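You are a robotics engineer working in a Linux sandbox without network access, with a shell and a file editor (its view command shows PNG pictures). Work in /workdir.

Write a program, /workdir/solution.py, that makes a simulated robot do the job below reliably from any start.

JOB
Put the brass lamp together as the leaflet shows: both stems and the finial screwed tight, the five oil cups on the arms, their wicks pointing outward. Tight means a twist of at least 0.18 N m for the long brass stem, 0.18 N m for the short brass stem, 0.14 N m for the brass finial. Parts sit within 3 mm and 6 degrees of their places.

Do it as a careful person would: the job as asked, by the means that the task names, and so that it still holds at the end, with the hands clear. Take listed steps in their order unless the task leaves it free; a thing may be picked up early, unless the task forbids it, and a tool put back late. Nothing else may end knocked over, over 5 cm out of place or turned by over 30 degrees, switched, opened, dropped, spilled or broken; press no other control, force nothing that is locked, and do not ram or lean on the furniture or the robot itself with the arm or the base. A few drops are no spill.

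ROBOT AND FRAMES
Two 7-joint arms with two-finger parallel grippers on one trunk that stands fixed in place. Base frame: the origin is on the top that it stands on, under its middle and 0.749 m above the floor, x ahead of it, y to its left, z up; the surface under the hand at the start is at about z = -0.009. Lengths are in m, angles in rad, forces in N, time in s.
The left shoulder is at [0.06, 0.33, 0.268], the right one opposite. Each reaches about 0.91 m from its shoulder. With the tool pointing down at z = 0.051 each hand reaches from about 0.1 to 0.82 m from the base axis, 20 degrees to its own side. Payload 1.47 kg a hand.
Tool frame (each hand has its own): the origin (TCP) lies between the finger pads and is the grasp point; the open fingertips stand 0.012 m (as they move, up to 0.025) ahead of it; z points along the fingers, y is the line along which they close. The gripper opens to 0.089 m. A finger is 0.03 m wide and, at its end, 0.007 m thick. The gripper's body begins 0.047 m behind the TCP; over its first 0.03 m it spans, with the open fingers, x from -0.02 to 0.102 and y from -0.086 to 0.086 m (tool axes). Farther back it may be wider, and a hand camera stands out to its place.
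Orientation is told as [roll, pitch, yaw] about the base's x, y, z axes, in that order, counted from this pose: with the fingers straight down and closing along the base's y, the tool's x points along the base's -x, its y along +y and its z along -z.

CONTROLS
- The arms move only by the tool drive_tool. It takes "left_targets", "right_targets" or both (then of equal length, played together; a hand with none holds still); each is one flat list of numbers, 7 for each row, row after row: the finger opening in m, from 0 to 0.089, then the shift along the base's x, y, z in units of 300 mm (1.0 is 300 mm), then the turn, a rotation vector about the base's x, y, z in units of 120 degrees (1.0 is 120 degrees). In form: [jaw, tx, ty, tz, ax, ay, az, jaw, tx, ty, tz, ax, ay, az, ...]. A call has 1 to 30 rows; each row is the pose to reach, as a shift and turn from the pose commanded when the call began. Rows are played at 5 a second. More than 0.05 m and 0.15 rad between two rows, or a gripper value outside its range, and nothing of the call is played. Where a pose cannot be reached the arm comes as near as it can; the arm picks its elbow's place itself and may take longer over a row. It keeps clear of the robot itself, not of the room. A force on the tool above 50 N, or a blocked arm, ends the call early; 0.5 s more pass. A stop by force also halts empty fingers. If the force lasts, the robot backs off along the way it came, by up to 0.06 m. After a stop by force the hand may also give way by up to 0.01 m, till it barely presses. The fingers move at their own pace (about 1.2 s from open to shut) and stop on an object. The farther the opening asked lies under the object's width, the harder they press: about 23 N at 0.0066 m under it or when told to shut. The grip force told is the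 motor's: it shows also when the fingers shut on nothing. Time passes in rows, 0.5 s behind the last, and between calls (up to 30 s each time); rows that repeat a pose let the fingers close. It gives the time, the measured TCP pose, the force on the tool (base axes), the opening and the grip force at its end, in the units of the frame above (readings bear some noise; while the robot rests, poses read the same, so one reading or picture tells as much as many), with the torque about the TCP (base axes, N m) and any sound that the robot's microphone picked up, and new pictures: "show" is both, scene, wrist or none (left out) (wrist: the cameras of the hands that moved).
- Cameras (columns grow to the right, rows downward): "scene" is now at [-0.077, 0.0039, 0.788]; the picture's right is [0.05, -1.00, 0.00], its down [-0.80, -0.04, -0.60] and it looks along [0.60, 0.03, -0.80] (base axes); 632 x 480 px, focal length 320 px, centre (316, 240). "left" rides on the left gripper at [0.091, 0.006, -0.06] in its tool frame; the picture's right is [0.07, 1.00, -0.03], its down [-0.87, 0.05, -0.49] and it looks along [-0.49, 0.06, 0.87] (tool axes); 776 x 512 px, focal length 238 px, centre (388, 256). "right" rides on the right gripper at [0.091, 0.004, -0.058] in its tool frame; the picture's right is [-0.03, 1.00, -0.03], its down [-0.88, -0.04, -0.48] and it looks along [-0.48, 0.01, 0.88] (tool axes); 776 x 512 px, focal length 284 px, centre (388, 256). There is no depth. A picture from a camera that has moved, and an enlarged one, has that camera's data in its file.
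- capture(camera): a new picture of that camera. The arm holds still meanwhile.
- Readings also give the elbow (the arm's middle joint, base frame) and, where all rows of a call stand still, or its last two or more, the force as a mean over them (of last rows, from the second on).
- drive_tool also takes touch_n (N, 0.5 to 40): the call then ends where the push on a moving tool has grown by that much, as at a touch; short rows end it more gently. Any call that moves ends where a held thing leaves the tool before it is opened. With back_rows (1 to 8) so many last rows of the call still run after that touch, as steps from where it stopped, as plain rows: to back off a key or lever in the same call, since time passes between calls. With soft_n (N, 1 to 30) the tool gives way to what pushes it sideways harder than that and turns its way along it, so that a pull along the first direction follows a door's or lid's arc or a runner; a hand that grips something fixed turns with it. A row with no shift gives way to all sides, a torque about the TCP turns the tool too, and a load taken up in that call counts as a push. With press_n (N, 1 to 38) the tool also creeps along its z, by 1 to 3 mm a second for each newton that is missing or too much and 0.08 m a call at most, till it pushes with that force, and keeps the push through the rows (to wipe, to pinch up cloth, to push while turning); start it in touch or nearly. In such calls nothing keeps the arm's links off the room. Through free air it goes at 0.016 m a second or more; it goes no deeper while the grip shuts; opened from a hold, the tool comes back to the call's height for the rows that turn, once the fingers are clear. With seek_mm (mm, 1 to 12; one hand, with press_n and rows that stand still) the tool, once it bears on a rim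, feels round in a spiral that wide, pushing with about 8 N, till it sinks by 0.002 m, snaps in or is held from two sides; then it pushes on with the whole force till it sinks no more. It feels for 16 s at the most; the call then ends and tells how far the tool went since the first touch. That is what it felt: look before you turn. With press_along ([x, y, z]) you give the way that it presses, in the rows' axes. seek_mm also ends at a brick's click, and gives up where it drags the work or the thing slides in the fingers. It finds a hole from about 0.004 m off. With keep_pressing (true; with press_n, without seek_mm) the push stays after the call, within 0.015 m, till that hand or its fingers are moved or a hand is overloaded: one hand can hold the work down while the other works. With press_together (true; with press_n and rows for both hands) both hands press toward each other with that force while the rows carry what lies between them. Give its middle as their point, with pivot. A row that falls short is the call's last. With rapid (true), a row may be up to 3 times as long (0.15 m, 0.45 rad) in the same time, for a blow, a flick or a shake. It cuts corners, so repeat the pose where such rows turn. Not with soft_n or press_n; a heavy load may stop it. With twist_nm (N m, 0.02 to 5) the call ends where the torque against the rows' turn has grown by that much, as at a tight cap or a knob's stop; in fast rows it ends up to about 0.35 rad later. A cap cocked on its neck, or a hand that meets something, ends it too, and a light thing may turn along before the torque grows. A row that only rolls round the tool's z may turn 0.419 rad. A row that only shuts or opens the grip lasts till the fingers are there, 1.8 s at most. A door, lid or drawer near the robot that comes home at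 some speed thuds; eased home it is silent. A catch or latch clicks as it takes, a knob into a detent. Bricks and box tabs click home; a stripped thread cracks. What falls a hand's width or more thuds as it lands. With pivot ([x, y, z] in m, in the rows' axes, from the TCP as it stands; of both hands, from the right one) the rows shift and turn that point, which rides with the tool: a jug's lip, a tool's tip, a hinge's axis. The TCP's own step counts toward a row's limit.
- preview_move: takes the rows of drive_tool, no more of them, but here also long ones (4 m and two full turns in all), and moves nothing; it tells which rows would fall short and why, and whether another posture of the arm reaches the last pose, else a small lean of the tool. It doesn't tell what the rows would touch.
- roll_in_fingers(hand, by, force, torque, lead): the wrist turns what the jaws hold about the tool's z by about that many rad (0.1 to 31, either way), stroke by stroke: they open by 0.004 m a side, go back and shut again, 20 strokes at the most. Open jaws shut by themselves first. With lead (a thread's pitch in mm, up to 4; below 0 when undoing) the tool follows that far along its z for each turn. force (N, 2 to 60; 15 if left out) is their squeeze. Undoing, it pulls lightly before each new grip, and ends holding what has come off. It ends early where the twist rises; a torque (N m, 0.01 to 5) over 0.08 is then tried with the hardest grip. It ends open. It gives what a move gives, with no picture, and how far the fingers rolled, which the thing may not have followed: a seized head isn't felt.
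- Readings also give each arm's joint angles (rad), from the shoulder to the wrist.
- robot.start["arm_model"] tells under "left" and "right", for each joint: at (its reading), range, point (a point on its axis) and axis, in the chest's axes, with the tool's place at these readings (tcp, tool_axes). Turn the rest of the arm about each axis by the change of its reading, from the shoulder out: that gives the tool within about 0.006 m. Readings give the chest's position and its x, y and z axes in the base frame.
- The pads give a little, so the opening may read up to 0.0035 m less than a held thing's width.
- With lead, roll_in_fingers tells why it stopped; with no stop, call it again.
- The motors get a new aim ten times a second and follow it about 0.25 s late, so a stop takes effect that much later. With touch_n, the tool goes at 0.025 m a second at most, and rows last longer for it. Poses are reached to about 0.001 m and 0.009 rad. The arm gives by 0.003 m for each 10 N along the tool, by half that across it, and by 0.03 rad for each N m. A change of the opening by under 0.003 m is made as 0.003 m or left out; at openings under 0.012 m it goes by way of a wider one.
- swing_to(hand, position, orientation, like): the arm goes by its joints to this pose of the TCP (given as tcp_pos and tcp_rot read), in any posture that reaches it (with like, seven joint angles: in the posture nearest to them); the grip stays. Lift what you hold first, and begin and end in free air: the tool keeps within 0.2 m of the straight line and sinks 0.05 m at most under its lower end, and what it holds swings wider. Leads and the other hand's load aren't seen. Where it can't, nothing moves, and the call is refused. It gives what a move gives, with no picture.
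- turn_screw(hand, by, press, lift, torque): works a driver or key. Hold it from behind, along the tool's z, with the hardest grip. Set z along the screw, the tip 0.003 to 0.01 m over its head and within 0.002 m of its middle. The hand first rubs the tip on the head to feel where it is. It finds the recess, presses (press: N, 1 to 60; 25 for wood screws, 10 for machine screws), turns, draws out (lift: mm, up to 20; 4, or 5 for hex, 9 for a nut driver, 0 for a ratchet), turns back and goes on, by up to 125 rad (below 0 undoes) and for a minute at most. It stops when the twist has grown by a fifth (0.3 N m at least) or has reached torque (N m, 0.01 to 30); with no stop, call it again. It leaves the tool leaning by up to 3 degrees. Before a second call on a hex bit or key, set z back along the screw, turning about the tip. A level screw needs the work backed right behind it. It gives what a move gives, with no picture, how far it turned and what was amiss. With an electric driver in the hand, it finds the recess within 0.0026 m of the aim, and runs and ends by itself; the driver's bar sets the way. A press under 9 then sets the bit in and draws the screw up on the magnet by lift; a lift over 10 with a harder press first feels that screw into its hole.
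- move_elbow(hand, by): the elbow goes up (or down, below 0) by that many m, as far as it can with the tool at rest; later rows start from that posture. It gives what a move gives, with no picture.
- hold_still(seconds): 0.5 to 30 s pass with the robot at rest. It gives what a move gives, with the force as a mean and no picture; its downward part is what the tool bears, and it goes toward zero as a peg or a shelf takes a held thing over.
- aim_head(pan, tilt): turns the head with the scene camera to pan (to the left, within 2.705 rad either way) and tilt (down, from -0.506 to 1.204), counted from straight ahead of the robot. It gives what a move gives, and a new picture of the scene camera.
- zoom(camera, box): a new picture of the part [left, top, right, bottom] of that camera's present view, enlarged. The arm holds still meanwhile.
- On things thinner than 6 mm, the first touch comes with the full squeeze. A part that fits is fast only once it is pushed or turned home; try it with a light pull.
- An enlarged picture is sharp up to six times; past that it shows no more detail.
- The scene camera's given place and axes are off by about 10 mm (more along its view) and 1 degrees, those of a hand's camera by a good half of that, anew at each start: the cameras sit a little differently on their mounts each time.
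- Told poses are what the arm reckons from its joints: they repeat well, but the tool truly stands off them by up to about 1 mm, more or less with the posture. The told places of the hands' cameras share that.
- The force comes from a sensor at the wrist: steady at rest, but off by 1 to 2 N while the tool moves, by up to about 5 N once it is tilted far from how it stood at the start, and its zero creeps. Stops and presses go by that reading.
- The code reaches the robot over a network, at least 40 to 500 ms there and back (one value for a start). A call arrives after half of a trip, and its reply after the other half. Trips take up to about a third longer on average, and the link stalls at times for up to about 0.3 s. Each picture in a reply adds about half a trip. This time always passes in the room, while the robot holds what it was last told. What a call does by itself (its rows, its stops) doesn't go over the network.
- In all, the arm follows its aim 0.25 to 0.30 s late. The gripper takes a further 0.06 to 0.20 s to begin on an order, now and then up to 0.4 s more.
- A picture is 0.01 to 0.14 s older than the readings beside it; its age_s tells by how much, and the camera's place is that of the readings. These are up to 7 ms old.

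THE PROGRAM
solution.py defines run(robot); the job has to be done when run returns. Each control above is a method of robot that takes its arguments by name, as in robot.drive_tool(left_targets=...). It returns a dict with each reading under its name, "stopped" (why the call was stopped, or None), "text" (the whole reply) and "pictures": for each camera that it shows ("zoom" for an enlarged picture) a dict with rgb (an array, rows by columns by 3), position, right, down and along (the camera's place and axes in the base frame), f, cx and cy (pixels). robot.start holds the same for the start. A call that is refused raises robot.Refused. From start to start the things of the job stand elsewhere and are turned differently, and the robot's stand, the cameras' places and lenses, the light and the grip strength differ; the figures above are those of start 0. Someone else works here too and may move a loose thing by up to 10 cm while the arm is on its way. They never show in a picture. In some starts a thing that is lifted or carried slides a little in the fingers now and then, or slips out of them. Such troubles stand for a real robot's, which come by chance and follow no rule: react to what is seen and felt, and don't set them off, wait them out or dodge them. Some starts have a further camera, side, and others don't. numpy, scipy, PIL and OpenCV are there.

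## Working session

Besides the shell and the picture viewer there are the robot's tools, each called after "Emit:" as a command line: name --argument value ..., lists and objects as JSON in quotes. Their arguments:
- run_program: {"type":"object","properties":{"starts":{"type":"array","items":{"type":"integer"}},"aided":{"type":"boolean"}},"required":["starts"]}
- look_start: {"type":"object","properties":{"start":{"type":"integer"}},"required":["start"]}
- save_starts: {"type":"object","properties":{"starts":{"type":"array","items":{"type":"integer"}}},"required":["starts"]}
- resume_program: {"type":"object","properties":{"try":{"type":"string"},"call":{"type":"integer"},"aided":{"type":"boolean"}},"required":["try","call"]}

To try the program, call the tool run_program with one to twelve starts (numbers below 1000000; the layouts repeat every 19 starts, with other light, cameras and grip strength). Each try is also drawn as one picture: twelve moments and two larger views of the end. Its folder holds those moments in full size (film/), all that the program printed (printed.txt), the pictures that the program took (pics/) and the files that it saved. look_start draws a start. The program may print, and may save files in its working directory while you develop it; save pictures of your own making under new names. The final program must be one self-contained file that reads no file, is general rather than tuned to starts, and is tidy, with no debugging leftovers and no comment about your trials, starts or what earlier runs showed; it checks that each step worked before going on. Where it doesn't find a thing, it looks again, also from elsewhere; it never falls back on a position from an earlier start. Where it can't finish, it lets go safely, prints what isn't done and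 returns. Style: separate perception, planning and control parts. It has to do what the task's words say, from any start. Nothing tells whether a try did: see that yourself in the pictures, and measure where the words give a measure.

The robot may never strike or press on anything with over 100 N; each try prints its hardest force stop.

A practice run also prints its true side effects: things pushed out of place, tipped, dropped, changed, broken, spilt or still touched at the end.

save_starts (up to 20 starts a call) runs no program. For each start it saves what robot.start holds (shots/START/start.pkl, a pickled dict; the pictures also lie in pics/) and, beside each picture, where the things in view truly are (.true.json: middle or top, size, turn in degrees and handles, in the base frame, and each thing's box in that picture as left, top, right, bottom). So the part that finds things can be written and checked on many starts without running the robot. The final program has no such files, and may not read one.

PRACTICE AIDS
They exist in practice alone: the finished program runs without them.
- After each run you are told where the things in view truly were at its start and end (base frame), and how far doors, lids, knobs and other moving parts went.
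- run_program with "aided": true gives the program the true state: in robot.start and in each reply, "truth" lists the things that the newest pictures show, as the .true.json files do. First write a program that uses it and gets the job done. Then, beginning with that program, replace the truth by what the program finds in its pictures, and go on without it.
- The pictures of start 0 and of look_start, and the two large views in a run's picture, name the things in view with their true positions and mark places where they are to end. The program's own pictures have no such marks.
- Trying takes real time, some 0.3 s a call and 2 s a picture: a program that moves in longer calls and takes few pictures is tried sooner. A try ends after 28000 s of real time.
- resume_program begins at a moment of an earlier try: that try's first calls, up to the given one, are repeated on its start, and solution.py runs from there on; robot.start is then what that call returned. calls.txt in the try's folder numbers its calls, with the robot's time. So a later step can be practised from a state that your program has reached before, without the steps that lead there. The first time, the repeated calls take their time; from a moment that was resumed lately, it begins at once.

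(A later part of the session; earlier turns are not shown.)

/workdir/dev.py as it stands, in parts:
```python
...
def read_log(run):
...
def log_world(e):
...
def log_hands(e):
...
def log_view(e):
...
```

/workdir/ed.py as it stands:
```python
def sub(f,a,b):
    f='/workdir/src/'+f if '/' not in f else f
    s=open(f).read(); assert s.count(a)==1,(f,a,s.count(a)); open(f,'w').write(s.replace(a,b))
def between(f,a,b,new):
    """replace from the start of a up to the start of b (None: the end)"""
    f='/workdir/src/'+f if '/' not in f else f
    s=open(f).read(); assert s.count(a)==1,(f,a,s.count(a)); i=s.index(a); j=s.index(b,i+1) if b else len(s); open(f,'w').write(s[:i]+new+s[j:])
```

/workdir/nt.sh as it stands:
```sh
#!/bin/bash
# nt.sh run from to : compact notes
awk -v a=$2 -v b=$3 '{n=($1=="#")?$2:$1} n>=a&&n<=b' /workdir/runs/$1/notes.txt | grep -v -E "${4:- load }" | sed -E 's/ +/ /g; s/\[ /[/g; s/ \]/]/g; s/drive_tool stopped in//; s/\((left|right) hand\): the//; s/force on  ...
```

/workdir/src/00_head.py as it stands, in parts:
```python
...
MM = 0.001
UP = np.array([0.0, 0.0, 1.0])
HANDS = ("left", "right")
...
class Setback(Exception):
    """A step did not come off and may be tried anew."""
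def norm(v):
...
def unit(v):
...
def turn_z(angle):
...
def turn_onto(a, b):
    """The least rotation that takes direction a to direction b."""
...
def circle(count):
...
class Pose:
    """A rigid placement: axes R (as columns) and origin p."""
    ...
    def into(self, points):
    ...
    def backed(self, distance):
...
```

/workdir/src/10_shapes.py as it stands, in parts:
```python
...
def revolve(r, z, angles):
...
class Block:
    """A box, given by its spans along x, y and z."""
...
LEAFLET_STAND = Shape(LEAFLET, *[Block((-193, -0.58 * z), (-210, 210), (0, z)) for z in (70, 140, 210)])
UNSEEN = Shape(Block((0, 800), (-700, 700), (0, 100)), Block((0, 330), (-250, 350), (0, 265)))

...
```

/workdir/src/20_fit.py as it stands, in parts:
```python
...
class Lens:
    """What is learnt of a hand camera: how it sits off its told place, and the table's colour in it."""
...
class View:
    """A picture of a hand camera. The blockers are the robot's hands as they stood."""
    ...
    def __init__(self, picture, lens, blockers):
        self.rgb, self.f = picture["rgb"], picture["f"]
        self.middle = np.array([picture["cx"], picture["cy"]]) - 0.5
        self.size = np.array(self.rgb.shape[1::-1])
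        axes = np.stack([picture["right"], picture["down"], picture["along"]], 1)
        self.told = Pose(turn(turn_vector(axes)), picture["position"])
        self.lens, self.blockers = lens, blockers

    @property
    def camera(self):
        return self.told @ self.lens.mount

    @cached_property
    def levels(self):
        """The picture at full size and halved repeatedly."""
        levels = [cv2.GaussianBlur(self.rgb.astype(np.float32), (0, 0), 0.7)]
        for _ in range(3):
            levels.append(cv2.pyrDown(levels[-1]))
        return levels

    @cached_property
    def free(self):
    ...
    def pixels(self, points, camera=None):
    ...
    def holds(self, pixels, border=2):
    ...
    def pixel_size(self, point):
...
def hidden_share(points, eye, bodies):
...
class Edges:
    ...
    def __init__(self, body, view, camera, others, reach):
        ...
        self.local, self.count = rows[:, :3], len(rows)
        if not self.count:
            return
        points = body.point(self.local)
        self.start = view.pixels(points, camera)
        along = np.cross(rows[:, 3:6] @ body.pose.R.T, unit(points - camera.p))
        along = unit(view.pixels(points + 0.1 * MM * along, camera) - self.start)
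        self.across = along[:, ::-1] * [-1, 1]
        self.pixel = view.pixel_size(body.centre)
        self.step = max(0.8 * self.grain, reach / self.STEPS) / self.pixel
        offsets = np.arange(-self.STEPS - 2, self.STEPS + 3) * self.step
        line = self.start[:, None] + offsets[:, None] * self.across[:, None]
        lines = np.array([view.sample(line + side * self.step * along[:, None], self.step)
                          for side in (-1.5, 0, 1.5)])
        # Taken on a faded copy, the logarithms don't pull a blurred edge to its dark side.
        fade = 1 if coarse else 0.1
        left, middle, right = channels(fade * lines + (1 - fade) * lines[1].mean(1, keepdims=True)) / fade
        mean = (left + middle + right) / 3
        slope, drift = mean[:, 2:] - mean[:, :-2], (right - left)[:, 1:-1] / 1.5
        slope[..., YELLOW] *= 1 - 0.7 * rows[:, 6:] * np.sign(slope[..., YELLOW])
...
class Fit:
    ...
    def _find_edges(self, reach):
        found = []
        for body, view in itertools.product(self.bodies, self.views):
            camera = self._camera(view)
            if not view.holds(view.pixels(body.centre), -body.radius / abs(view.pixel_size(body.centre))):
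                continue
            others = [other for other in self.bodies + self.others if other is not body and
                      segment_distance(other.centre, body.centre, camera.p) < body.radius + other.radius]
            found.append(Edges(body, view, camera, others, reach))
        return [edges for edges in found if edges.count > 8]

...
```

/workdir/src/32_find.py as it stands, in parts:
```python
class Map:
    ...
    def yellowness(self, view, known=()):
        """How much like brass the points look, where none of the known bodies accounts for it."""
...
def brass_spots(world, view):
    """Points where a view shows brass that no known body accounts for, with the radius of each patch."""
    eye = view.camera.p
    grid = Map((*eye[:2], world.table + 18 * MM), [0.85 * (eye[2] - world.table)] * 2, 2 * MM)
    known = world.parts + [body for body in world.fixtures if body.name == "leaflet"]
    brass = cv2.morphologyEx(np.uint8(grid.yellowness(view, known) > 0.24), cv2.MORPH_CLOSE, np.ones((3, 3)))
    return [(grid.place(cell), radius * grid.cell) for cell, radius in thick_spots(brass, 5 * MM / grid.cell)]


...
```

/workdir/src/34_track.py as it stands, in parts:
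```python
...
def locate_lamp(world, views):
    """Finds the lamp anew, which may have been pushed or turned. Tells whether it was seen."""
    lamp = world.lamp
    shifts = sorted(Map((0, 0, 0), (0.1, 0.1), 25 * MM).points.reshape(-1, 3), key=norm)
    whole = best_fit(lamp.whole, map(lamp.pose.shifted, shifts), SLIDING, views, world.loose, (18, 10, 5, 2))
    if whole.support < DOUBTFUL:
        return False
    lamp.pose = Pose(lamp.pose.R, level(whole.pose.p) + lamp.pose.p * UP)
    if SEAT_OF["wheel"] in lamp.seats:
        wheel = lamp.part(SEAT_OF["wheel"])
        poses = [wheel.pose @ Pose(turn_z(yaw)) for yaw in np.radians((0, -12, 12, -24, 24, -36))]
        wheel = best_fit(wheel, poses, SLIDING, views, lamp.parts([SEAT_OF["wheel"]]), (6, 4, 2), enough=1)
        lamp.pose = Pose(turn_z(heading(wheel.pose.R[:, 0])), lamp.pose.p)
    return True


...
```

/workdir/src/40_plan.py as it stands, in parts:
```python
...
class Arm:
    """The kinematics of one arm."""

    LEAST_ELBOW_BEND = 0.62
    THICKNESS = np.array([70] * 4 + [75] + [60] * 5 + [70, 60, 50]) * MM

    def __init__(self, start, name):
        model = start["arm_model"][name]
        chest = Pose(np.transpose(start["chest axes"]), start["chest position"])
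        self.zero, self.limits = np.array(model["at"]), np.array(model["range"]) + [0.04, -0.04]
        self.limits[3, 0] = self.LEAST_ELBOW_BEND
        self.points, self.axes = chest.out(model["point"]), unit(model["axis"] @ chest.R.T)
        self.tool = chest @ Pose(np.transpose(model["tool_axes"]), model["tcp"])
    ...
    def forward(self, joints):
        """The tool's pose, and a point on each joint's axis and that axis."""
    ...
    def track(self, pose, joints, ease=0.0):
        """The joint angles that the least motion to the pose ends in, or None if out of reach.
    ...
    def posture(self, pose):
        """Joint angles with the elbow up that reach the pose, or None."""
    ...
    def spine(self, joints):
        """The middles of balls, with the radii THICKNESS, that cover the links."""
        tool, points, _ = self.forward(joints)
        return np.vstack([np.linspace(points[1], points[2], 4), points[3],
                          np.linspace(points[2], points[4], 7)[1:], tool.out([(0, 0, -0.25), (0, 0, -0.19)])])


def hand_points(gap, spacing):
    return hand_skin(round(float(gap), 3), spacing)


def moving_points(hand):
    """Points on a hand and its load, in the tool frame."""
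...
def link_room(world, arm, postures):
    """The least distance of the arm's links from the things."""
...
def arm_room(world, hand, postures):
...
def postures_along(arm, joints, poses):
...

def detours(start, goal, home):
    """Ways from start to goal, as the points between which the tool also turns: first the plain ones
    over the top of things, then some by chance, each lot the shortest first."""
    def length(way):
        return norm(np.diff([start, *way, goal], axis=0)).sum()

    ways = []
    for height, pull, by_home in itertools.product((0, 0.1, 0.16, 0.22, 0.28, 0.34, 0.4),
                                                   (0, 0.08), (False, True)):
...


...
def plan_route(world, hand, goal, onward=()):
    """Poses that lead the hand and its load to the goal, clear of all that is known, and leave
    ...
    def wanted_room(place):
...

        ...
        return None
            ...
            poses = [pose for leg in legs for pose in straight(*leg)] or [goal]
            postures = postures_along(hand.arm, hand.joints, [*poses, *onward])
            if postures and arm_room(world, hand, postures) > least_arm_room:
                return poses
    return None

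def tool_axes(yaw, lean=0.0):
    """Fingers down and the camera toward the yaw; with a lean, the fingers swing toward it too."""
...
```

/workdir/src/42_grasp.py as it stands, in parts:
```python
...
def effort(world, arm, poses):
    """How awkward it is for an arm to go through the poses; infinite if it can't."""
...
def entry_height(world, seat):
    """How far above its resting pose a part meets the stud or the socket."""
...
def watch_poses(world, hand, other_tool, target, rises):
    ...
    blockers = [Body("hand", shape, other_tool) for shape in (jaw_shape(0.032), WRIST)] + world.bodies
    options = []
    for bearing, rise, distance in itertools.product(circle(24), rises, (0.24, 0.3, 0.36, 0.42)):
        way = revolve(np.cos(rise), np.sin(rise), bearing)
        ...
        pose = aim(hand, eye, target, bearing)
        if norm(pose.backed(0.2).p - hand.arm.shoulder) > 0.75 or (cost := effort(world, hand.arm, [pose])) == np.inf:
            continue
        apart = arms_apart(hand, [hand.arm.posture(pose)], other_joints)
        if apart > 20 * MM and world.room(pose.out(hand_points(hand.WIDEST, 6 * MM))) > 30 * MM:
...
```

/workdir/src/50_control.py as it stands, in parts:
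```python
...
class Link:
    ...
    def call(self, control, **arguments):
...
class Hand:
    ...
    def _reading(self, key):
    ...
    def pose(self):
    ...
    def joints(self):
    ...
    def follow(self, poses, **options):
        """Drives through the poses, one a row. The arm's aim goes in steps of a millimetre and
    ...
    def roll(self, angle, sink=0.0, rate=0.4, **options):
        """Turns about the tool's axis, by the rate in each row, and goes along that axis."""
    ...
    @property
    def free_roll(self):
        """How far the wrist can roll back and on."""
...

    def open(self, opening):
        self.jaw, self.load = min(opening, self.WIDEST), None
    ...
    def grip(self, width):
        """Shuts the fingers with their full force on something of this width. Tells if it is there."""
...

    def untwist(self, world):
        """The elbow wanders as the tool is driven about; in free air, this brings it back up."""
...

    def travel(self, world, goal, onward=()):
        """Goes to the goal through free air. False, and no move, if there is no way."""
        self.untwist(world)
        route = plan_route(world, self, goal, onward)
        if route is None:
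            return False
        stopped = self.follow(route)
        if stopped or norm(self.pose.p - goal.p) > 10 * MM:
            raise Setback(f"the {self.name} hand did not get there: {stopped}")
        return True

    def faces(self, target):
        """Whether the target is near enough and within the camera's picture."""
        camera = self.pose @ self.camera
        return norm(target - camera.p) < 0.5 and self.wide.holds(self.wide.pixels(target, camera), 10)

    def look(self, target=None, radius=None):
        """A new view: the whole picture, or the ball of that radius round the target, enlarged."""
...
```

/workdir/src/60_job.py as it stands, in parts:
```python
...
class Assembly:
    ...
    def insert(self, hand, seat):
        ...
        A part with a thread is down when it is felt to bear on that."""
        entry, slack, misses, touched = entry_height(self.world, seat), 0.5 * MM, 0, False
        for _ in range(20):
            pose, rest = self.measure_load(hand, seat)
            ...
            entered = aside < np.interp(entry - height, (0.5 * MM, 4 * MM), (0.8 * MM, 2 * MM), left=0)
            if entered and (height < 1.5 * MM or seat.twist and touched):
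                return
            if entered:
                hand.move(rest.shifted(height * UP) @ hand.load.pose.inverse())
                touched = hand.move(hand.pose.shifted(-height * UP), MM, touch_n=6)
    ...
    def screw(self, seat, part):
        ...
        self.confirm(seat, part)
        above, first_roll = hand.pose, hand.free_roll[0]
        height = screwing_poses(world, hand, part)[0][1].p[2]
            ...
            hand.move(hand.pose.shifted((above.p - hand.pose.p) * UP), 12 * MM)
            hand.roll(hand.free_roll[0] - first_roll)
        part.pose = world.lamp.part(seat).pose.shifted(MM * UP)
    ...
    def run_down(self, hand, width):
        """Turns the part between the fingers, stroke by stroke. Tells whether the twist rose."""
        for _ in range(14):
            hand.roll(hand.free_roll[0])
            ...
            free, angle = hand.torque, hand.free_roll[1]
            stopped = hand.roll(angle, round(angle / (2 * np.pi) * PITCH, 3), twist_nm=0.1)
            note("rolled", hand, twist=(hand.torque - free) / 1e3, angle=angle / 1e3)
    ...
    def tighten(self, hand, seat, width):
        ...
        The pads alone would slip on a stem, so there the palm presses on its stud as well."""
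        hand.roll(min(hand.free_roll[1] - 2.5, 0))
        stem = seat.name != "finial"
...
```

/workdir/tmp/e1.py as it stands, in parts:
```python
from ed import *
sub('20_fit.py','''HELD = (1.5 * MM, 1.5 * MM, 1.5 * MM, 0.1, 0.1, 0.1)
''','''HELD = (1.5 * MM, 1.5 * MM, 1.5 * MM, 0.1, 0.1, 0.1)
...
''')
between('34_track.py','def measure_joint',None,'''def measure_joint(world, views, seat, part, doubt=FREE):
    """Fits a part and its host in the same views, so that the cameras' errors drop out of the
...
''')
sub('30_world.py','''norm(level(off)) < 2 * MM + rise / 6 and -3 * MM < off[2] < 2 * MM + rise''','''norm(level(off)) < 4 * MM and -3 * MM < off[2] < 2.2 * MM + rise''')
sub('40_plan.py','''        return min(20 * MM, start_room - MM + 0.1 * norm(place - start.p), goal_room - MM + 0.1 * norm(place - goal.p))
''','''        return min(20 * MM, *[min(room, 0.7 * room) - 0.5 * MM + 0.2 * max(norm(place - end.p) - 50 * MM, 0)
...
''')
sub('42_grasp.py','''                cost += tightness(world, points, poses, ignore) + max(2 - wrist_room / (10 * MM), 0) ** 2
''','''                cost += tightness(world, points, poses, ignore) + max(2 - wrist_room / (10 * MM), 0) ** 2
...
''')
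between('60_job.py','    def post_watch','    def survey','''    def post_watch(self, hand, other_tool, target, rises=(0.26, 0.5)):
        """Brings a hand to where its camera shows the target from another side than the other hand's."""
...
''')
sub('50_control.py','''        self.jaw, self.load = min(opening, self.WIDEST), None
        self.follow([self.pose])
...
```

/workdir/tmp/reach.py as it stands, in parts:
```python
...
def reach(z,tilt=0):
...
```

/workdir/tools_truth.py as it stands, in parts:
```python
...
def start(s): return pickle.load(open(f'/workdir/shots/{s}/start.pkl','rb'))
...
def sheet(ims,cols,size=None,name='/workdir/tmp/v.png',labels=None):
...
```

```bash
cd /workdir && rm -f tmp/v.png; cat > tmp/q6.py <<'E'
from dev import *
out,S=pickle.load(open('runs/021_start7/arms.pkl','rb')); arms=[Arm(S,h) for h in HANDS]; ims=[]
for pic,J in out:
    v=View(pic,Lens(),[]); im=pic['rgb'].copy()
    for a,q in zip(arms,J):
        tool,P,A=a.forward(q)
        for p,r in zip(a.spine(q),Arm.THICKNESS):
            if v.camera.into(p)[2]<r*1.5: continue
            d=p-v.camera.p; ring=p+revolve(r,0,circle(40))@turn_onto(UP,d).T
            cv2.polylines(im,[v.pixels(ring).astype(np.int32)],True,(0,200,255),1)
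        for i,(p,ax) in enumerate(zip(P,A)):
            if v.camera.into(p)[2]>.1 and i in(1,3,5): cv2.arrowedLine(im,*[tuple(x) for x in v.pixels(np.array([p,p+.1*ax])).astype(int).tolist()],(255,0,0),1)
    ims.append(im)
for a,q in zip(arms,out[0][1]): print(q); print(np.c_[a.forward(q)[1:]])
sheet(ims[:6],3,(660,470))
E
python tmp/q6.py
```

```text
[-0.019  0.054  0.017  1.913  0.002  1.175 -0.005]
[[ 0.0601  0.3299  0.2681  0.      0.     -1.    ]
 [ 0.0601  0.3299  0.2681 -0.0185  0.9998  0.    ]
 [ 0.0759  0.3301  0.5607 -0.054  -0.001  -0.9985]
 [ 0.1283  0.3302  0.5578 -0.0014  1.     -0.0009]
 [ 0.4741  0.3307  0.4972 -0.9225 -0.001   0.3859]
 [ 0.4741  0.3307  0.4972 -0.0023  1.     -0.0028]
 [ 0.55    0.3306  0.4002  0.0004  0.0027  1.    ]]
[-0.005  0.052  0.002  1.913  0.002  1.175 -0.005]
[[ 0.0597 -0.3301  0.2681  0.      0.      1.    ]
 [ 0.0597 -0.3301  0.2681  0.0055  1.      0.    ]
 [ 0.0749 -0.3302  0.5608  0.052  -0.0003  0.9986]
 [ 0.1274 -0.3304  0.558   0.0034  1.      0.0002]
 [ 0.4734 -0.3315  0.498   0.9233 -0.0031 -0.384 ]
 [ 0.4734 -0.3315  0.498   0.0041  1.      0.002 ]
 [ 0.5495 -0.3317  0.4012  0.0017  0.002  -1.    ]]
```

View /workdir/tmp/v.png

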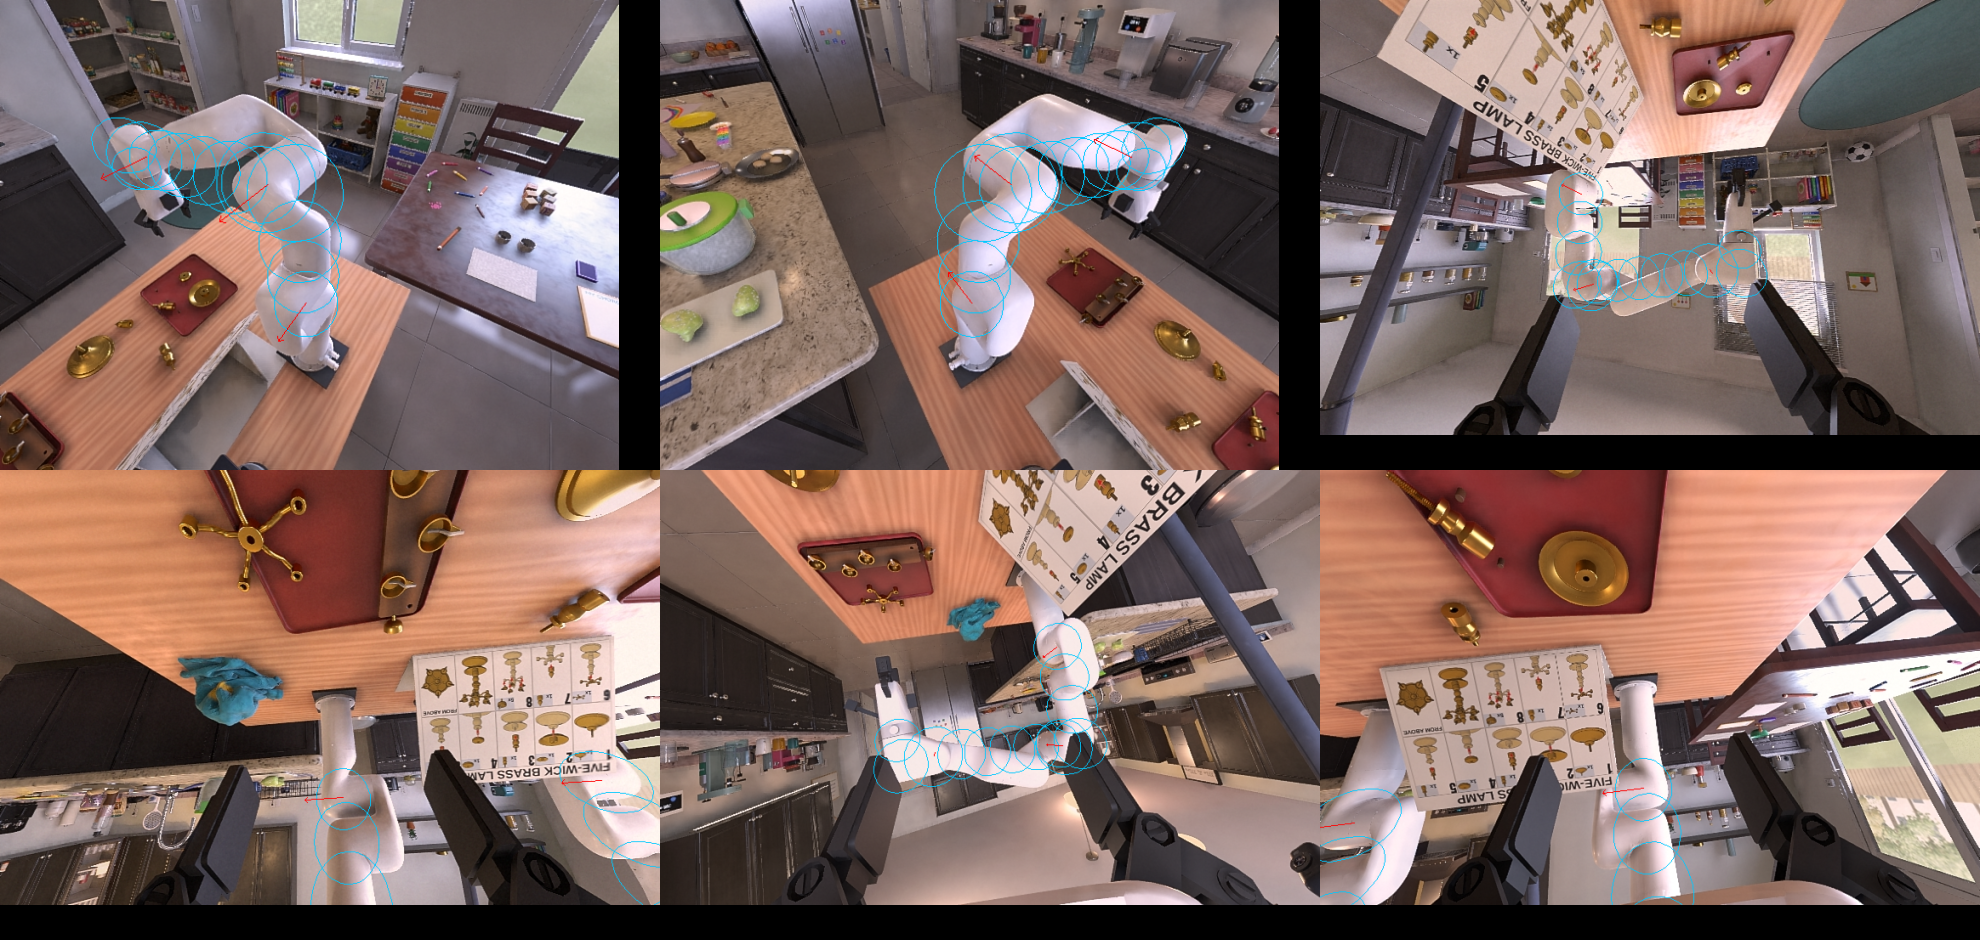

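```bash
cd /workdir && grep -l leant runs/*/*.txt; cat > tmp/q7.py <<'E'
from dev import *
np.set_printoptions(precision=2)
for run in ('020_start7','020_start0','020_start2'):
    L=read_log(run)
    for h in HANDS:
        Q=np.array([e['readings'][h+'_joint angles'] for n,e in L.items()]); N=np.array(list(L))
        print(run,h,'survey',Q[N<30,0],'min',Q[N>30,0].min(),np.percentile(Q[N>30,0],[5,20,50]))
print([(round(start(n)['left_joint angles'][0],1),round(start(n)['right_joint angles'][0],1)) for n in range(19)])
L=read_log('020_start7'); e=L[281]; w=log_world(e); H=log_hands(e); h=H[1]; g=log_hands(L[283])[1]
r=plan_route(w,h,g.pose); Q=postures_along(h.arm,h.joints,r); print(np.array(Q)[::4],Q[-1],g.joints,h.arm.posture(g.pose))
E
python tmp/q7.py
```

```text
runs/018_start5/notes.txt
runs/020_start7/notes.txt
020_start7 left survey [-0.63 -0.66 -0.6  -0.62 -1.32 -2.04 -2.04 -2.04 -2.04 -2.04 -2.04] min -0.267 [-0.27  0.19  0.31]
020_start7 right survey [-0.04 -0.04 -0.04 -0.04 -0.04 -0.02 -0.1  -0.03 -0.1   0.11 -0.13] min -0.6 [-0.31 -0.12  0.07]
020_start0 left survey [-0.58 -0.6  -0.56 -0.61 -1.28 -2.08 -1.19 -1.19 -1.19 -1.19 -1.19 -1.19] min -0.34 [-0.34 -0.04  0.2 ]
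020_start0 right survey [-0.05 -0.05 -0.05 -0.05 -0.05 -0.05 -0.04 -0.08 -0.01 -0.03  0.16 -0.09] min -0.295 [-0.26  0.08  0.6 ]
020_start2 left survey [ 0.5   0.39  0.35  0.15 -0.03 -0.27 -0.46 -0.46 -0.46 -0.46 -0.46 -0.46] min -0.269 [-0.25 -0.13  0.22]
020_start2 right survey [ 0.05  0.05  0.05  0.05  0.05  0.05  0.05 -0.02  0.02 -0.02 -0.18 -0.4 ] min -0.37 [-0.25 -0.09  0.11]
[(-1.1, 0.5), (0.8, 0.2), (1.2, 0.6), (1.1, 0.5), (1.5, 0.7), (-0.3, 0.7), (0.8, 0.6), (-1.2, 0.6), (-0.3, 0.4), (1.2, 0.6), (1.1, 1.0), (-1.4, 0.5), (1.0, 1.2), (-1.0, 0.6), (0.5, 0.8), (1.0, 0.6), (1.4, 1.0), (0.5, 0.7), (1.3, 0.8)]
[[ 0.05  0.65  0.33  1.55  0.12  1.17 -0.26]
 [-0.13  0.5   0.39  1.62  0.27  1.33 -0.54]
 [-0.28  0.56  0.49  1.62  0.5   1.36 -0.94]
 [-0.44  0.58  0.61  1.73  0.75  1.3  -1.37]
 [-0.58  0.57  0.74  1.92  1.06  1.19 -1.85]
 [-0.7   0.54  0.88  2.12  1.45  1.08 -2.42]] [-0.52  0.66  0.92  2.    1.63  0.89 -2.58] [-0.52  0.65  0.92  2.    1.64  0.9  -2.58] [-0.04  0.46  0.34  2.01  1.82  1.18 -2.54]
```

```bash
cd /workdir && grep -B1 -A1 leant runs/018_start5/notes.txt | sed -E 's/ +/ /g' | cut -c1-150 | head; cat > tmp/e2.py <<'E'
from ed import *
sub('10_shapes.py','Block((0, 330), (-250, 350), (0, 265))','Block((195, 330), (-280, 350), (0, 265))')
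sub('40_plan.py','THICKNESS = np.array([70] * 4 + [75] + [60] * 5 + [70, 60, 50]) * MM','THICKNESS = np.array([42] * 4 + [55] * 2 + [60] * 8 + [70, 60, 50]) * MM')
between('40_plan.py','''        """The middles of balls, with the radii THICKNESS''','def hand_points','''        """The middles of balls, with the radii THICKNESS, that cover the links. The upper arm
        begins beside the shoulder, on its inner side."""
        tool, points, axes = self.forward(joints)
        upper, beside = unit(points[2] - points[1]), -75 * MM * np.sign(self.shoulder[1]) * axes[1]
        forearm = (points[4] - points[3]) @ axes[4] * axes[4]
        return np.vstack([points[1] + beside + np.outer((0, 0.04, 0.08, 0.12), upper),
                          points[1] + np.outer((0.15, 0.22), upper), points[3] + np.outer((-0.04, 0.04), axes[3]),
                          points[4] - np.outer(np.linspace(1, 0, 7), forearm),
                          tool.out([(0, 0, -0.25), (0, 0, -0.19)])])


''')
sub('40_plan.py','''def detours(start''','''def untwisted(world, hand, joints):
    """The elbow wanders as the tool is driven about. If it has gone far and there is room to swing
    it back, this gives the posture with the elbow up; otherwise the same joints."""
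    posture = hand.arm.posture(hand.arm.forward(joints)[0])
    if posture is None or np.abs(posture - joints).max() < 0.25:
        return joints
    postures, points = np.linspace(joints, posture, 7), moving_points(hand)
    room = min(world.room(hand.arm.forward(between)[0].out(points)) for between in postures)
    return posture if room > 15 * MM and arm_room(world, hand, postures[1:]) > 0 else joints


def stages(poses):
    """A route in pieces; before each of them the elbow may swing back."""
    return np.array_split(poses, len(poses) // 14 + 1)


def route_room(world, hand, poses, onward):
    """The least room of the arm's links on a route and beyond it; none if a pose is out of reach."""
    postures = [hand.joints]
    for stage in [*stages(poses), onward]:
        first = postures[-1] if stage is onward else untwisted(world, hand, postures[-1])
        if (more := postures_along(hand.arm, first, stage)) is None:
            return -np.inf
        postures += more
    return arm_room(world, hand, postures)


def detours(start''')
sub('40_plan.py','''            postures = postures_along(hand.arm, hand.joints, [*poses, *onward])
            if postures and arm_room(world, hand, postures) > least_arm_room:
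''','''            if route_room(world, hand, poses, onward) > least_arm_room:
''')
between('50_control.py','    def untwist','    def faces','''    def travel(self, world, goal, onward=()):
        """Goes to the goal through free air. False, and no move, if there is no way."""
        route = plan_route(world, self, goal, onward)
        if route is None:
            return False
        for stage in stages(route):
            posture = untwisted(world, self, self.joints)
            if norm(posture - self.joints):
                with contextlib.suppress(Setback):
                    self.link.call("swing_to", hand=self.name, position=self.pose.p.tolist(),
                                   orientation=self._reading("tcp_rot").tolist(), like=posture.tolist())
            stopped = self.follow(stage)
            if stopped or norm(self.pose.p - stage[-1].p) > 10 * MM:
                raise Setback(f"the {self.name} hand did not get there: {stopped}")
        return True

''')
# insertion: feel the load bear by the force since the start
sub('60_job.py','''        entry, slack, misses, touched = entry_height(self.world, seat), 0.5 * MM, 0, False
''','''        entry, slack, misses, touched, free = entry_height(self.world, seat), 0.5 * MM, 0, False, hand.force
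''')
sub('60_job.py','''            if entered and (height < 1.5 * MM or seat.twist and touched):
                return
            if entered:
''','''            push = (hand.force - free)[2]
            if entered and (height < 1.5 * MM or seat.twist and (touched or push > 4)):
                return
            if entered and push < 10:
''')
# a body behind the camera has no edges
sub('20_fit.py','''            if not view.holds(view.pixels(body.centre), -body.radius / abs(view.pixel_size(body.centre))):
                continue
''','''            pixel = view.pixel_size(body.centre)
            if pixel * view.f < 30 * MM or not view.holds(view.pixels(body.centre), -body.radius / pixel):
                continue
''')
sub('34_track.py','SLIDING, views, world.loose, (18','SLIDING, views, others, (18')
sub('34_track.py','''    lamp = world.lamp
    shifts''','''    lamp, others = world.lamp, world.loose + world.leaflet
    shifts''')
sub('30_world.py','''    @property
    def lacking''','''    @property
    def leaflet(self):
        return [body for body in self.fixtures if body.name == "leaflet"]

    @property
    def lacking''')
sub('32_find.py','''    known = world.parts + [body for body in world.fixtures if body.name == "leaflet"]
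    brass = cv2.morphologyEx(np.uint8(grid.yellowness(view, known) > 0.24), cv2.MORPH_CLOSE, np.ones((3, 3)))
''','''    brass = grid.yellowness(view, world.parts + world.leaflet) > 0.24
    brass = cv2.morphologyEx(np.uint8(brass), cv2.MORPH_CLOSE, np.ones((3, 3)))
''')
sub('42_grasp.py','''        if norm(pose.backed(0.2).p - hand.arm.shoulder) > 0.75 or (cost := effort(world, hand.arm, [pose])) == np.inf:
            continue
''','''        if norm(pose.backed(0.2).p - hand.arm.shoulder) > 0.75 or hidden_share(foot, eye, world.leaflet):
            continue
        if (cost := effort(world, hand.arm, [pose])) == np.inf:
            continue
''')
sub('42_grasp.py','''    options = []
    for bearing, rise''','''    options, foot = [], world.lamp.pose.p + revolve(65 * MM, 5 * MM, circle(8))
    for bearing, rise''')
E
python tmp/e2.py; ./build.sh exp/dbg.py; cat > tmp/q8.py <<'E'
from dev import *
np.set_printoptions(precision=2)
L=read_log('020_start7'); e=L[281]; w=log_world(e); H=log_hands(e); h=H[1]; g=log_hands(L[283])[1]
t=time.time(); r=plan_route(w,h,g.pose); print(len(r),time.time()-t,route_room(w,h,r,()),link_room(w,h.arm,[h.joints]),link_room(w,h.arm,[g.joints]))
L=read_log('020_start22'); e=L[368]; w=log_world(e); t=time.time(); print(w.lamp.pose.p,locate_lamp(w,[log_view(e)]),w.lamp.pose.p,time.time()-t)
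E
python tmp/q8.py
```

```text
 84 202 confirm <long stem s0.70 t0.2 T[629 104 111] t0 y-105 e[-0.4 0.5 -0.3]> off=[-0.09 0.23 5.47] turn=[ 0.11 0.21 75.26]
 # 88 drive_tool the left upper arm leant on something, up to 27 N
 88 215 rolled l p[627.4 104.5 112.5] F[-2.4 -1.2 0.1] g31.6/27 twist=[-0.06 -0.05 0.03]
 # 89 drive_tool the left upper arm leant on something, up to 27 N
 # 90 drive_tool the left upper arm leant on something, up to 24 N
 # 92 drive_tool the left upper arm leant on something, up to 14 N
 92 226 rolled l p[627.2 104.3 112.3] F[-3.3 -0.4 0.1] g31.2/28 twist=[-0.03 0.06 0.05]
 # 93 drive_tool the left upper arm leant on something, up to 8 N
 # 94 drive_tool the left upper arm leant on something, up to 7 N
 # 96 drive_tool the left upper arm leant on something, up to 4 N
2212 solution.py
24 0.15632152557373047 0.007882991278801578 0.02840267310093921 -6.574215365847541e-05
[ 0.49  0.02 -0.01] True [ 0.49  0.02 -0.01] 10.200133085250854
```

```bash
cd /workdir && cat > tmp/e3.py <<'E'
from ed import *
sub('40_plan.py','''def tool_axes(yaw''','''def free_roll(world, hand, way):
    """How far the tool can roll on (way 1) or back (way -1). The elbow swings along as it does."""
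    joints, least = hand.joints, min(5 * MM, arm_room(world, hand, [hand.joints]) - MM)
    for angle in np.arange(0.15, 6, 0.15):
        joints = hand.arm.track(hand.pose @ Pose(turn_z(way * angle)), joints)
        if joints is None or arm_room(world, hand, [joints]) < least:
            break
    return way * max(angle - 0.3, 0)


def tool_axes(yaw''')
between('50_control.py','''    def free_roll(self):''','    def open(','''    def wrist(self):
        """The angle of the last joint, counted about the tool's axis."""
        return self.joints[6] * (self.arm.axes[6] @ self.arm.tool.z)

''')
sub('60_job.py','above, first_roll = hand.pose, hand.free_roll[0]','above, wrist = hand.pose, hand.wrist')
sub('60_job.py','hand.roll(hand.free_roll[0] - first_roll)','hand.roll(wrist - hand.wrist)')
between('60_job.py','''        for _ in range(14):''','''            stopped = hand.roll(angle, round''','''        turns = 0
        while turns < 12:
            hand.roll(free_roll(self.world, hand, -1))
            hand.grip(width)
            free, angle = hand.torque, free_roll(self.world, hand, 1)
            turns += max(angle, 1) / (2 * np.pi)
''')
sub('60_job.py','hand.roll(min(hand.free_roll[1] - 2.5, 0))','hand.roll(np.clip(free_roll(self.world, hand, 1) - 2.5, free_roll(self.world, hand, -1), 0))')
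E
python tmp/e3.py; ./build.sh exp/dbg.py; cat > sm.sh <<'E'
#!/bin/bash
# sm.sh run starts... : only what is unusual
r=$1; shift
for s in "$@"; do echo "== $s: $(grep -c ' joint ' runs/${r}_start$s/notes.txt) joints, $(grep -c ' rolled ' runs/${r}_start$s/notes.txt) strokes, margins $(grep ' tight ' runs/${r}_start$s/notes.txt | sed 's/.*margin=//' | tr '\n' ' ')"; ./nt.sh ${r}_start$s 0 9999 ' load |joint|rolled|plan|look|down |grip|touch$|twist$|confirm|inspect| tight [lr]' | cut -c1-130 | head -${N:-14}; done
E
chmod +x sm.sh
```

```text
2224 solution.py
```

Emit:
run_program --starts '[5,26,16,3]' --aided true

```text
start 5: the program ran to its end; ended at 1568 s after 608 calls; force stops 0; side effects: none; picture: runs/022_start5/film.png
truly, at the start (base frame, m): brass lamp foot middle [0.629, 0.104, 0.035], turned -34.0 degrees; brass drip dish middle [0.518, -0.287, 0.011], turned -170.0 degrees; brass collar middle [0.665, -0.258, 0.008], turned 51.0 degrees; brass arm wheel middle [0.545, 0.377, 0.01], turned 151.0 degrees; brass oil cup middle [0.682, 0.265, 0.02], turned -82.0 degrees; brass oil cup middle [0.621, 0.295, 0.02], turned -82.0 degrees; brass oil cup middle [0.57, 0.251, 0.02], turned -82.0 degrees; brass oil cup middle [0.509, 0.28, 0.02], turned -82.0 degrees; brass oil cup middle [0.397, 0.292, 0.005], turned 175.0 degrees; long brass stem middle [0.475, -0.063, 0.013], turned 2.0 degrees; short brass stem middle [0.676, -0.155, 0.015], turned -124.0 degrees; brass finial middle [0.581, -0.116, 0.013], turned 175.0 degrees; red cup tray middle [0.557, 0.35, 0.007], turned 98.0 degrees; brass lamp leaflet middle [0.244, 0.079, 0.129], turned 101.0 degrees; teal t-shirt middle [0.256, 0.593, 0.029], its own corners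 (two of the hem, then the upper outer ends) [[0.242, 0.672, -0.002], [0.259, 0.601, -0.002], [0.163, 0.534, -0.002], [0.326, 0.656, -0.002]], the middle of its top edge [0.242, 0.508, 0.002], 20% lying open; red stem tray middle [0.586, -0.223, 0.004], turned 100.0 degrees
truly, at the end (base frame, m): brass lamp foot middle [0.628, 0.108, 0.035], turned -46.0 degrees; brass drip dish middle [0.628, 0.108, 0.05], turned -32.0 degrees; brass collar middle [0.627, 0.108, 0.132], turned -42.0 degrees; brass arm wheel middle [0.545, 0.377, 0.01], turned 151.0 degrees; brass oil cup middle [0.682, 0.265, 0.02], turned -82.0 degrees; brass oil cup middle [0.621, 0.295, 0.02], turned -82.0 degrees; brass oil cup middle [0.57, 0.251, 0.02], turned -82.0 degrees; brass oil cup middle [0.509, 0.28, 0.02], turned -82.0 degrees; brass oil cup middle [0.397, 0.292, 0.005], turned 175.0 degrees; long brass stem middle [0.628, 0.108, 0.106], turned -7.0 degrees; short brass stem middle [0.628, 0.108, 0.183], turned -177.0 degrees; brass finial middle [0.581, -0.118, 0.013], turned -127.0 degrees; red cup tray middle [0.557, 0.35, 0.007], turned 98.0 degrees; red stem tray middle [0.586, -0.223, 0.004], turned 100.0 degrees; brass lamp leaflet middle [0.244, 0.079, 0.129], turned 101.0 degrees; teal t-shirt middle [0.256, 0.593, 0.029], its own corners (two of the hem, then the upper outer ends) [[0.242, 0.672, -0.002], [0.259, 0.601, -0.002], [0.163, 0.534, -0.002], [0.326, 0.656, -0.002]], the middle of its top edge [0.242, 0.508, 0.002], 20% lying open
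Setback: the short stem is not seen in its place.

start 26: the program ran to its end; ended at 762 s after 478 calls; force stops 0; side effects: none; picture: runs/022_start26/film.png
truly, at the start (base frame, m): brass lamp foot middle [0.584, 0.039, 0.027], turned 93.0 degrees; brass drip dish middle [0.464, -0.284, 0.006], turned -54.0 degrees; brass collar middle [0.578, -0.292, 0.003], turned -6.0 degrees; brass arm wheel middle [0.541, 0.398, 0.006], turned 131.0 degrees; brass oil cup middle [0.642, 0.223, 0.014], turned -84.0 degrees; brass oil cup middle [0.588, 0.251, 0.014], turned -84.0 degrees; brass oil cup middle [0.54, 0.212, 0.014], turned -84.0 degrees; brass oil cup middle [0.485, 0.241, 0.014], turned -84.0 degrees; brass oil cup middle [0.404, 0.225, 0.006], turned 144.0 degrees; long brass stem middle [0.382, -0.083, 0.007], turned -17.0 degrees; short brass stem middle [0.535, -0.175, 0.009], turned 26.0 degrees; brass finial middle [0.592, -0.067, 0.004], turned 32.0 degrees; brass lamp leaflet middle [0.192, -0.063, 0.125], turned 92.0 degrees; red stem tray middle [0.519, -0.264, 0.0], turned 87.0 degrees; red cup tray middle [0.531, 0.303, 0.002], turned 96.0 degrees; teal t-shirt middle [0.246, 0.559, 0.024], its own corners (two of the hem, then the upper outer ends) [[0.239, 0.638, -0.006], [0.25, 0.567, -0.006], [0.149, 0.508, -0.006], [0.321, 0.616, -0.006]], the middle of its top edge [0.225, 0.475, -0.003], 20% lying open
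truly, at the end (base frame, m): brass lamp foot middle [0.587, 0.043, 0.027], turned 70.0 degrees; brass drip dish middle [0.587, 0.043, 0.041], turned 108.0 degrees; brass collar middle [0.588, 0.043, 0.115], turned -23.0 degrees; brass arm wheel middle [0.582, 0.04, 0.173], turned 118.0 degrees; brass oil cup middle [0.598, -0.019, 0.185], turned -80.0 degrees; brass oil cup middle [0.532, 0.013, 0.185], turned -152.0 degrees; brass oil cup middle [0.543, 0.086, 0.185], turned 136.0 degrees; brass oil cup middle [0.615, 0.098, 0.185], turned 64.0 degrees; brass oil cup middle [0.649, 0.033, 0.185], turned -8.0 degrees; long brass stem middle [0.587, 0.043, 0.092], turned 161.0 degrees; short brass stem middle [0.587, 0.043, 0.157], turned 136.0 degrees; brass finial middle [0.587, 0.043, 0.208], turned 170.0 degrees; red cup tray middle [0.531, 0.303, 0.002], turned 96.0 degrees; red stem tray middle [0.52, -0.264, 0.0], turned 87.0 degrees; teal t-shirt middle [0.246, 0.559, 0.024], its own corners (two of the hem, then the upper outer ends) [[0.239, 0.638, -0.006], [0.25, 0.567, -0.006], [0.149, 0.508, -0.006], [0.321, 0.616, -0.006]], the middle of its top edge [0.225, 0.475, -0.003], 20% lying open

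start 16: the program ran to its end; ended at 732 s after 467 calls; force stops 0; side effects: none; picture: runs/022_start16/film.png
truly, at the start (base frame, m): brass lamp foot middle [0.603, -0.005, 0.038], turned -8.0 degrees; brass drip dish middle [0.421, -0.372, 0.014], turned 35.0 degrees; brass collar middle [0.554, -0.342, 0.011], turned -120.0 degrees; brass arm wheel middle [0.52, 0.33, 0.013], turned -121.0 degrees; brass oil cup middle [0.647, 0.191, 0.023], turned -91.0 degrees; brass oil cup middle [0.592, 0.229, 0.023], turned -93.0 degrees; brass oil cup middle [0.534, 0.193, 0.023], turned -91.0 degrees; brass oil cup middle [0.478, 0.232, 0.023], turned -91.0 degrees; brass oil cup middle [0.401, 0.236, 0.02], turned 33.0 degrees; long brass stem middle [0.472, -0.113, 0.016], turned -4.0 degrees; short brass stem middle [0.588, -0.276, 0.017], turned -101.0 degrees; brass finial middle [0.556, -0.136, 0.012], turned -79.0 degrees; red cup tray middle [0.536, 0.293, 0.01], turned 89.0 degrees; brass lamp leaflet middle [0.2, -0.04, 0.132], turned 88.0 degrees; teal t-shirt middle [0.314, 0.562, 0.031], its own corners (two of the hem, then the upper outer ends) [[0.316, 0.641, 0.001], [0.319, 0.569, 0.001], [0.212, 0.52, 0.0], [0.395, 0.611, 0.0]], the middle of its top edge [0.285, 0.48, 0.004], 20% lying open; red stem tray middle [0.493, -0.308, 0.007], turned 92.0 degrees
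truly, at the end (base frame, m): brass lamp foot middle [0.604, -0.004, 0.038], turned -9.0 degrees; brass drip dish middle [0.604, -0.005, 0.053], turned -41.0 degrees; brass collar middle [0.604, -0.004, 0.135], turned -122.0 degrees; brass arm wheel middle [0.606, -0.01, 0.199], turned -163.0 degrees; brass oil cup middle [0.673, -0.005, 0.211], turned -1.0 degrees; brass oil cup middle [0.624, -0.07, 0.211], turned -73.0 degrees; brass oil cup middle [0.548, -0.044, 0.211], turned -145.0 degrees; brass oil cup middle [0.627, 0.061, 0.211], turned 71.0 degrees; brass oil cup middle [0.549, 0.037, 0.211], turned 143.0 degrees; long brass stem middle [0.604, -0.004, 0.109], turned 139.0 degrees; short brass stem middle [0.604, -0.004, 0.181], turned 158.0 degrees; brass finial middle [0.604, -0.004, 0.237], turned -158.0 degrees; red stem tray middle [0.494, -0.308, 0.007], turned 92.0 degrees; red cup tray middle [0.536, 0.293, 0.01], turned 89.0 degrees; teal t-shirt middle [0.314, 0.562, 0.031], its own corners (two of the hem, then the upper outer ends) [[0.316, 0.641, 0.001], [0.319, 0.569, 0.001], [0.212, 0.52, 0.0], [0.395, 0.611, 0.0]], the middle of its top edge [0.285, 0.48, 0.004], 20% lying open

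start 3: the program ran to its end; ended at 734 s after 467 calls; force stops 0; side effects: none; picture: runs/022_start3/film.png
truly, at the start (base frame, m): brass lamp foot middle [0.49, 0.024, 0.025], turned -168.0 degrees; brass drip dish middle [0.462, -0.324, 0.003], turned 36.0 degrees; brass collar middle [0.573, -0.352, 0.0], turned -33.0 degrees; brass arm wheel middle [0.593, 0.308, 0.002], turned -48.0 degrees; brass oil cup middle [0.675, 0.2, 0.012], turned -80.0 degrees; brass oil cup middle [0.619, 0.224, 0.012], turned -80.0 degrees; brass oil cup middle [0.575, 0.182, 0.012], turned -80.0 degrees; brass oil cup middle [0.519, 0.206, 0.012], turned -80.0 degrees; brass oil cup middle [0.454, 0.246, 0.004], turned -179.0 degrees; long brass stem middle [0.401, -0.119, 0.005], turned 3.0 degrees; short brass stem middle [0.506, -0.115, 0.003], turned 72.0 degrees; brass finial middle [0.538, -0.241, 0.005], turned 19.0 degrees; brass lamp leaflet middle [0.224, 0.128, 0.123], turned 78.0 degrees; red stem tray middle [0.532, -0.305, -0.003], turned 73.0 degrees; red cup tray middle [0.559, 0.271, 0.0], turned 100.0 degrees; teal t-shirt middle [0.344, 0.555, 0.022], its own corners (two of the hem, then the upper outer ends) [[0.349, 0.634, -0.008], [0.349, 0.561, -0.008], [0.241, 0.518, -0.009], [0.427, 0.6, -0.009]], the middle of its top edge [0.312, 0.475, -0.005], 20% lying open
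truly, at the end (base frame, m): brass lamp foot middle [0.491, 0.023, 0.025], turned -167.0 degrees; brass drip dish middle [0.491, 0.023, 0.039], turned 36.0 degrees; brass collar middle [0.491, 0.023, 0.112], turned -47.0 degrees; brass arm wheel middle [0.496, 0.022, 0.169], turned -101.0 degrees; brass oil cup middle [0.434, -0.002, 0.181], turned -154.0 degrees; brass oil cup middle [0.498, -0.038, 0.181], turned -84.0 degrees; brass oil cup middle [0.449, 0.069, 0.181], turned 132.0 degrees; brass oil cup middle [0.521, 0.077, 0.181], turned 61.0 degrees; brass oil cup middle [0.552, 0.011, 0.181], turned -11.0 degrees; long brass stem middle [0.491, 0.023, 0.089], turned -144.0 degrees; short brass stem middle [0.491, 0.023, 0.154], turned -149.0 degrees; brass finial middle [0.491, 0.023, 0.204], turned -125.0 degrees; red stem tray middle [0.533, -0.306, -0.003], turned 73.0 degrees; red cup tray middle [0.559, 0.271, 0.0], turned 100.0 degrees; teal t-shirt middle [0.344, 0.555, 0.022], its own corners (two of the hem, then the upper outer ends) [[0.349, 0.634, -0.008], [0.349, 0.561, -0.008], [0.241, 0.518, -0.009], [0.427, 0.6, -0.009]], the middle of its top edge [0.312, 0.475, -0.005], 20% lying open; brass lamp leaflet middle [0.224, 0.128, 0.123], turned 78.0 degrees
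```

```bash
cd /workdir; ./sm.sh 022 5 26 16 3
```

```text
== 5: 16 joints, 5 strokes, margins 1.8 
 33 68 survey lacking={}
 # 86  row 10  touch
 # 116  row 3  twist
 # 119  row 6  touch
 # 121  row 8  twist
 121 278 tight l p[629.7 105.8 104.7] F[0.8 -0.7 0.3] g31.6/28 twist=[0.09 -0.17 -0.26] margin=1.8
 # 181  row 7  touch
 187 402 SETBACK why=the short stem is not seen in its place
 222 474 survey lacking={'short stem': 1}
 255 563 survey lacking={'short stem': 1}
 287 652 survey lacking={'short stem': 1}
 318 740 survey lacking={'short stem': 1}
 351 831 survey lacking={'short stem': 1}
 383 920 survey lacking={'short stem': 1}
== 26: 43 joints, 15 strokes, margins 1.8 1.8 1.4 
 35 55 survey lacking={}
 # 55  row 7  touch
 # 92  row 11  touch
 # 118  row 7  twist
 # 121  row 6  touch
 # 123  row 6  twist
 123 207 tight r p[584.9 40.8 86.2] F[-0.8 0. 0.3] g28.3/23 twist=[0.07 0.03 -0.12] margin=1.8
 # 204  row 7  twist
 # 207  row 6  touch
 # 209  row 5  twist
 209 342 tight r p[584.8 42.9 146.7] F[-0.5 -0.3 0.3] g25.5/23 twist=[0.01 0. -0.16] margin=1.8
 # 235  row 26  touch
 # 263  row 9  touch
 # 301  row 11  twist
== 16: 41 joints, 14 strokes, margins 1.8 1.8 1.4 
 36 57 survey lacking={}
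 # 56  row 29  touch
 # 86  row 10  touch
 # 114  row 9  twist
 # 117  row 6  touch
 # 119  row 5  twist
 119 207 tight r p[603.8 -4.6 107.7] F[0.4 0.8 0.4] g30.8/28 twist=[-0.02 -0.02 -0.3] margin=1.8
 # 171  row 11  touch
 # 198  row 9  twist
 # 201  row 6  touch
 # 203  row 9  twist
 203 328 tight r p[604.9 -4. 173.6] F[0.1 -0.4 0.4] g28.1/28 twist=[-0.01 0. -0.11] margin=1.8
 # 258  row 8  touch
 # 294  row 9  twist
== 3: 44 joints, 15 strokes, margins 1.8 1.8 1.4 
 35 55 survey lacking={}
 # 84  row 11  touch
 # 112  row 9  twist
 # 115  row 6  touch
 # 117  row 3  twist
 117 199 tight r p[490.5 25.2 83.] F[0.1 -0.7 0.8] g27.5/28 twist=[0.04 -0.17 -0.14] margin=1.8
 # 168  row 10  touch
 # 198  row 8  twist
 # 201  row 6  touch
 # 203  row 5  twist
 203 326 tight r p[489.5 23.6 143.3] F[-0.8 1.2 1.2] g25.5/28 twist=[0.02 -0.08 -0.14] margin=1.8
 # 249  row 8  touch
 # 289  row 11  twist
 # 293  row 14  twist
```

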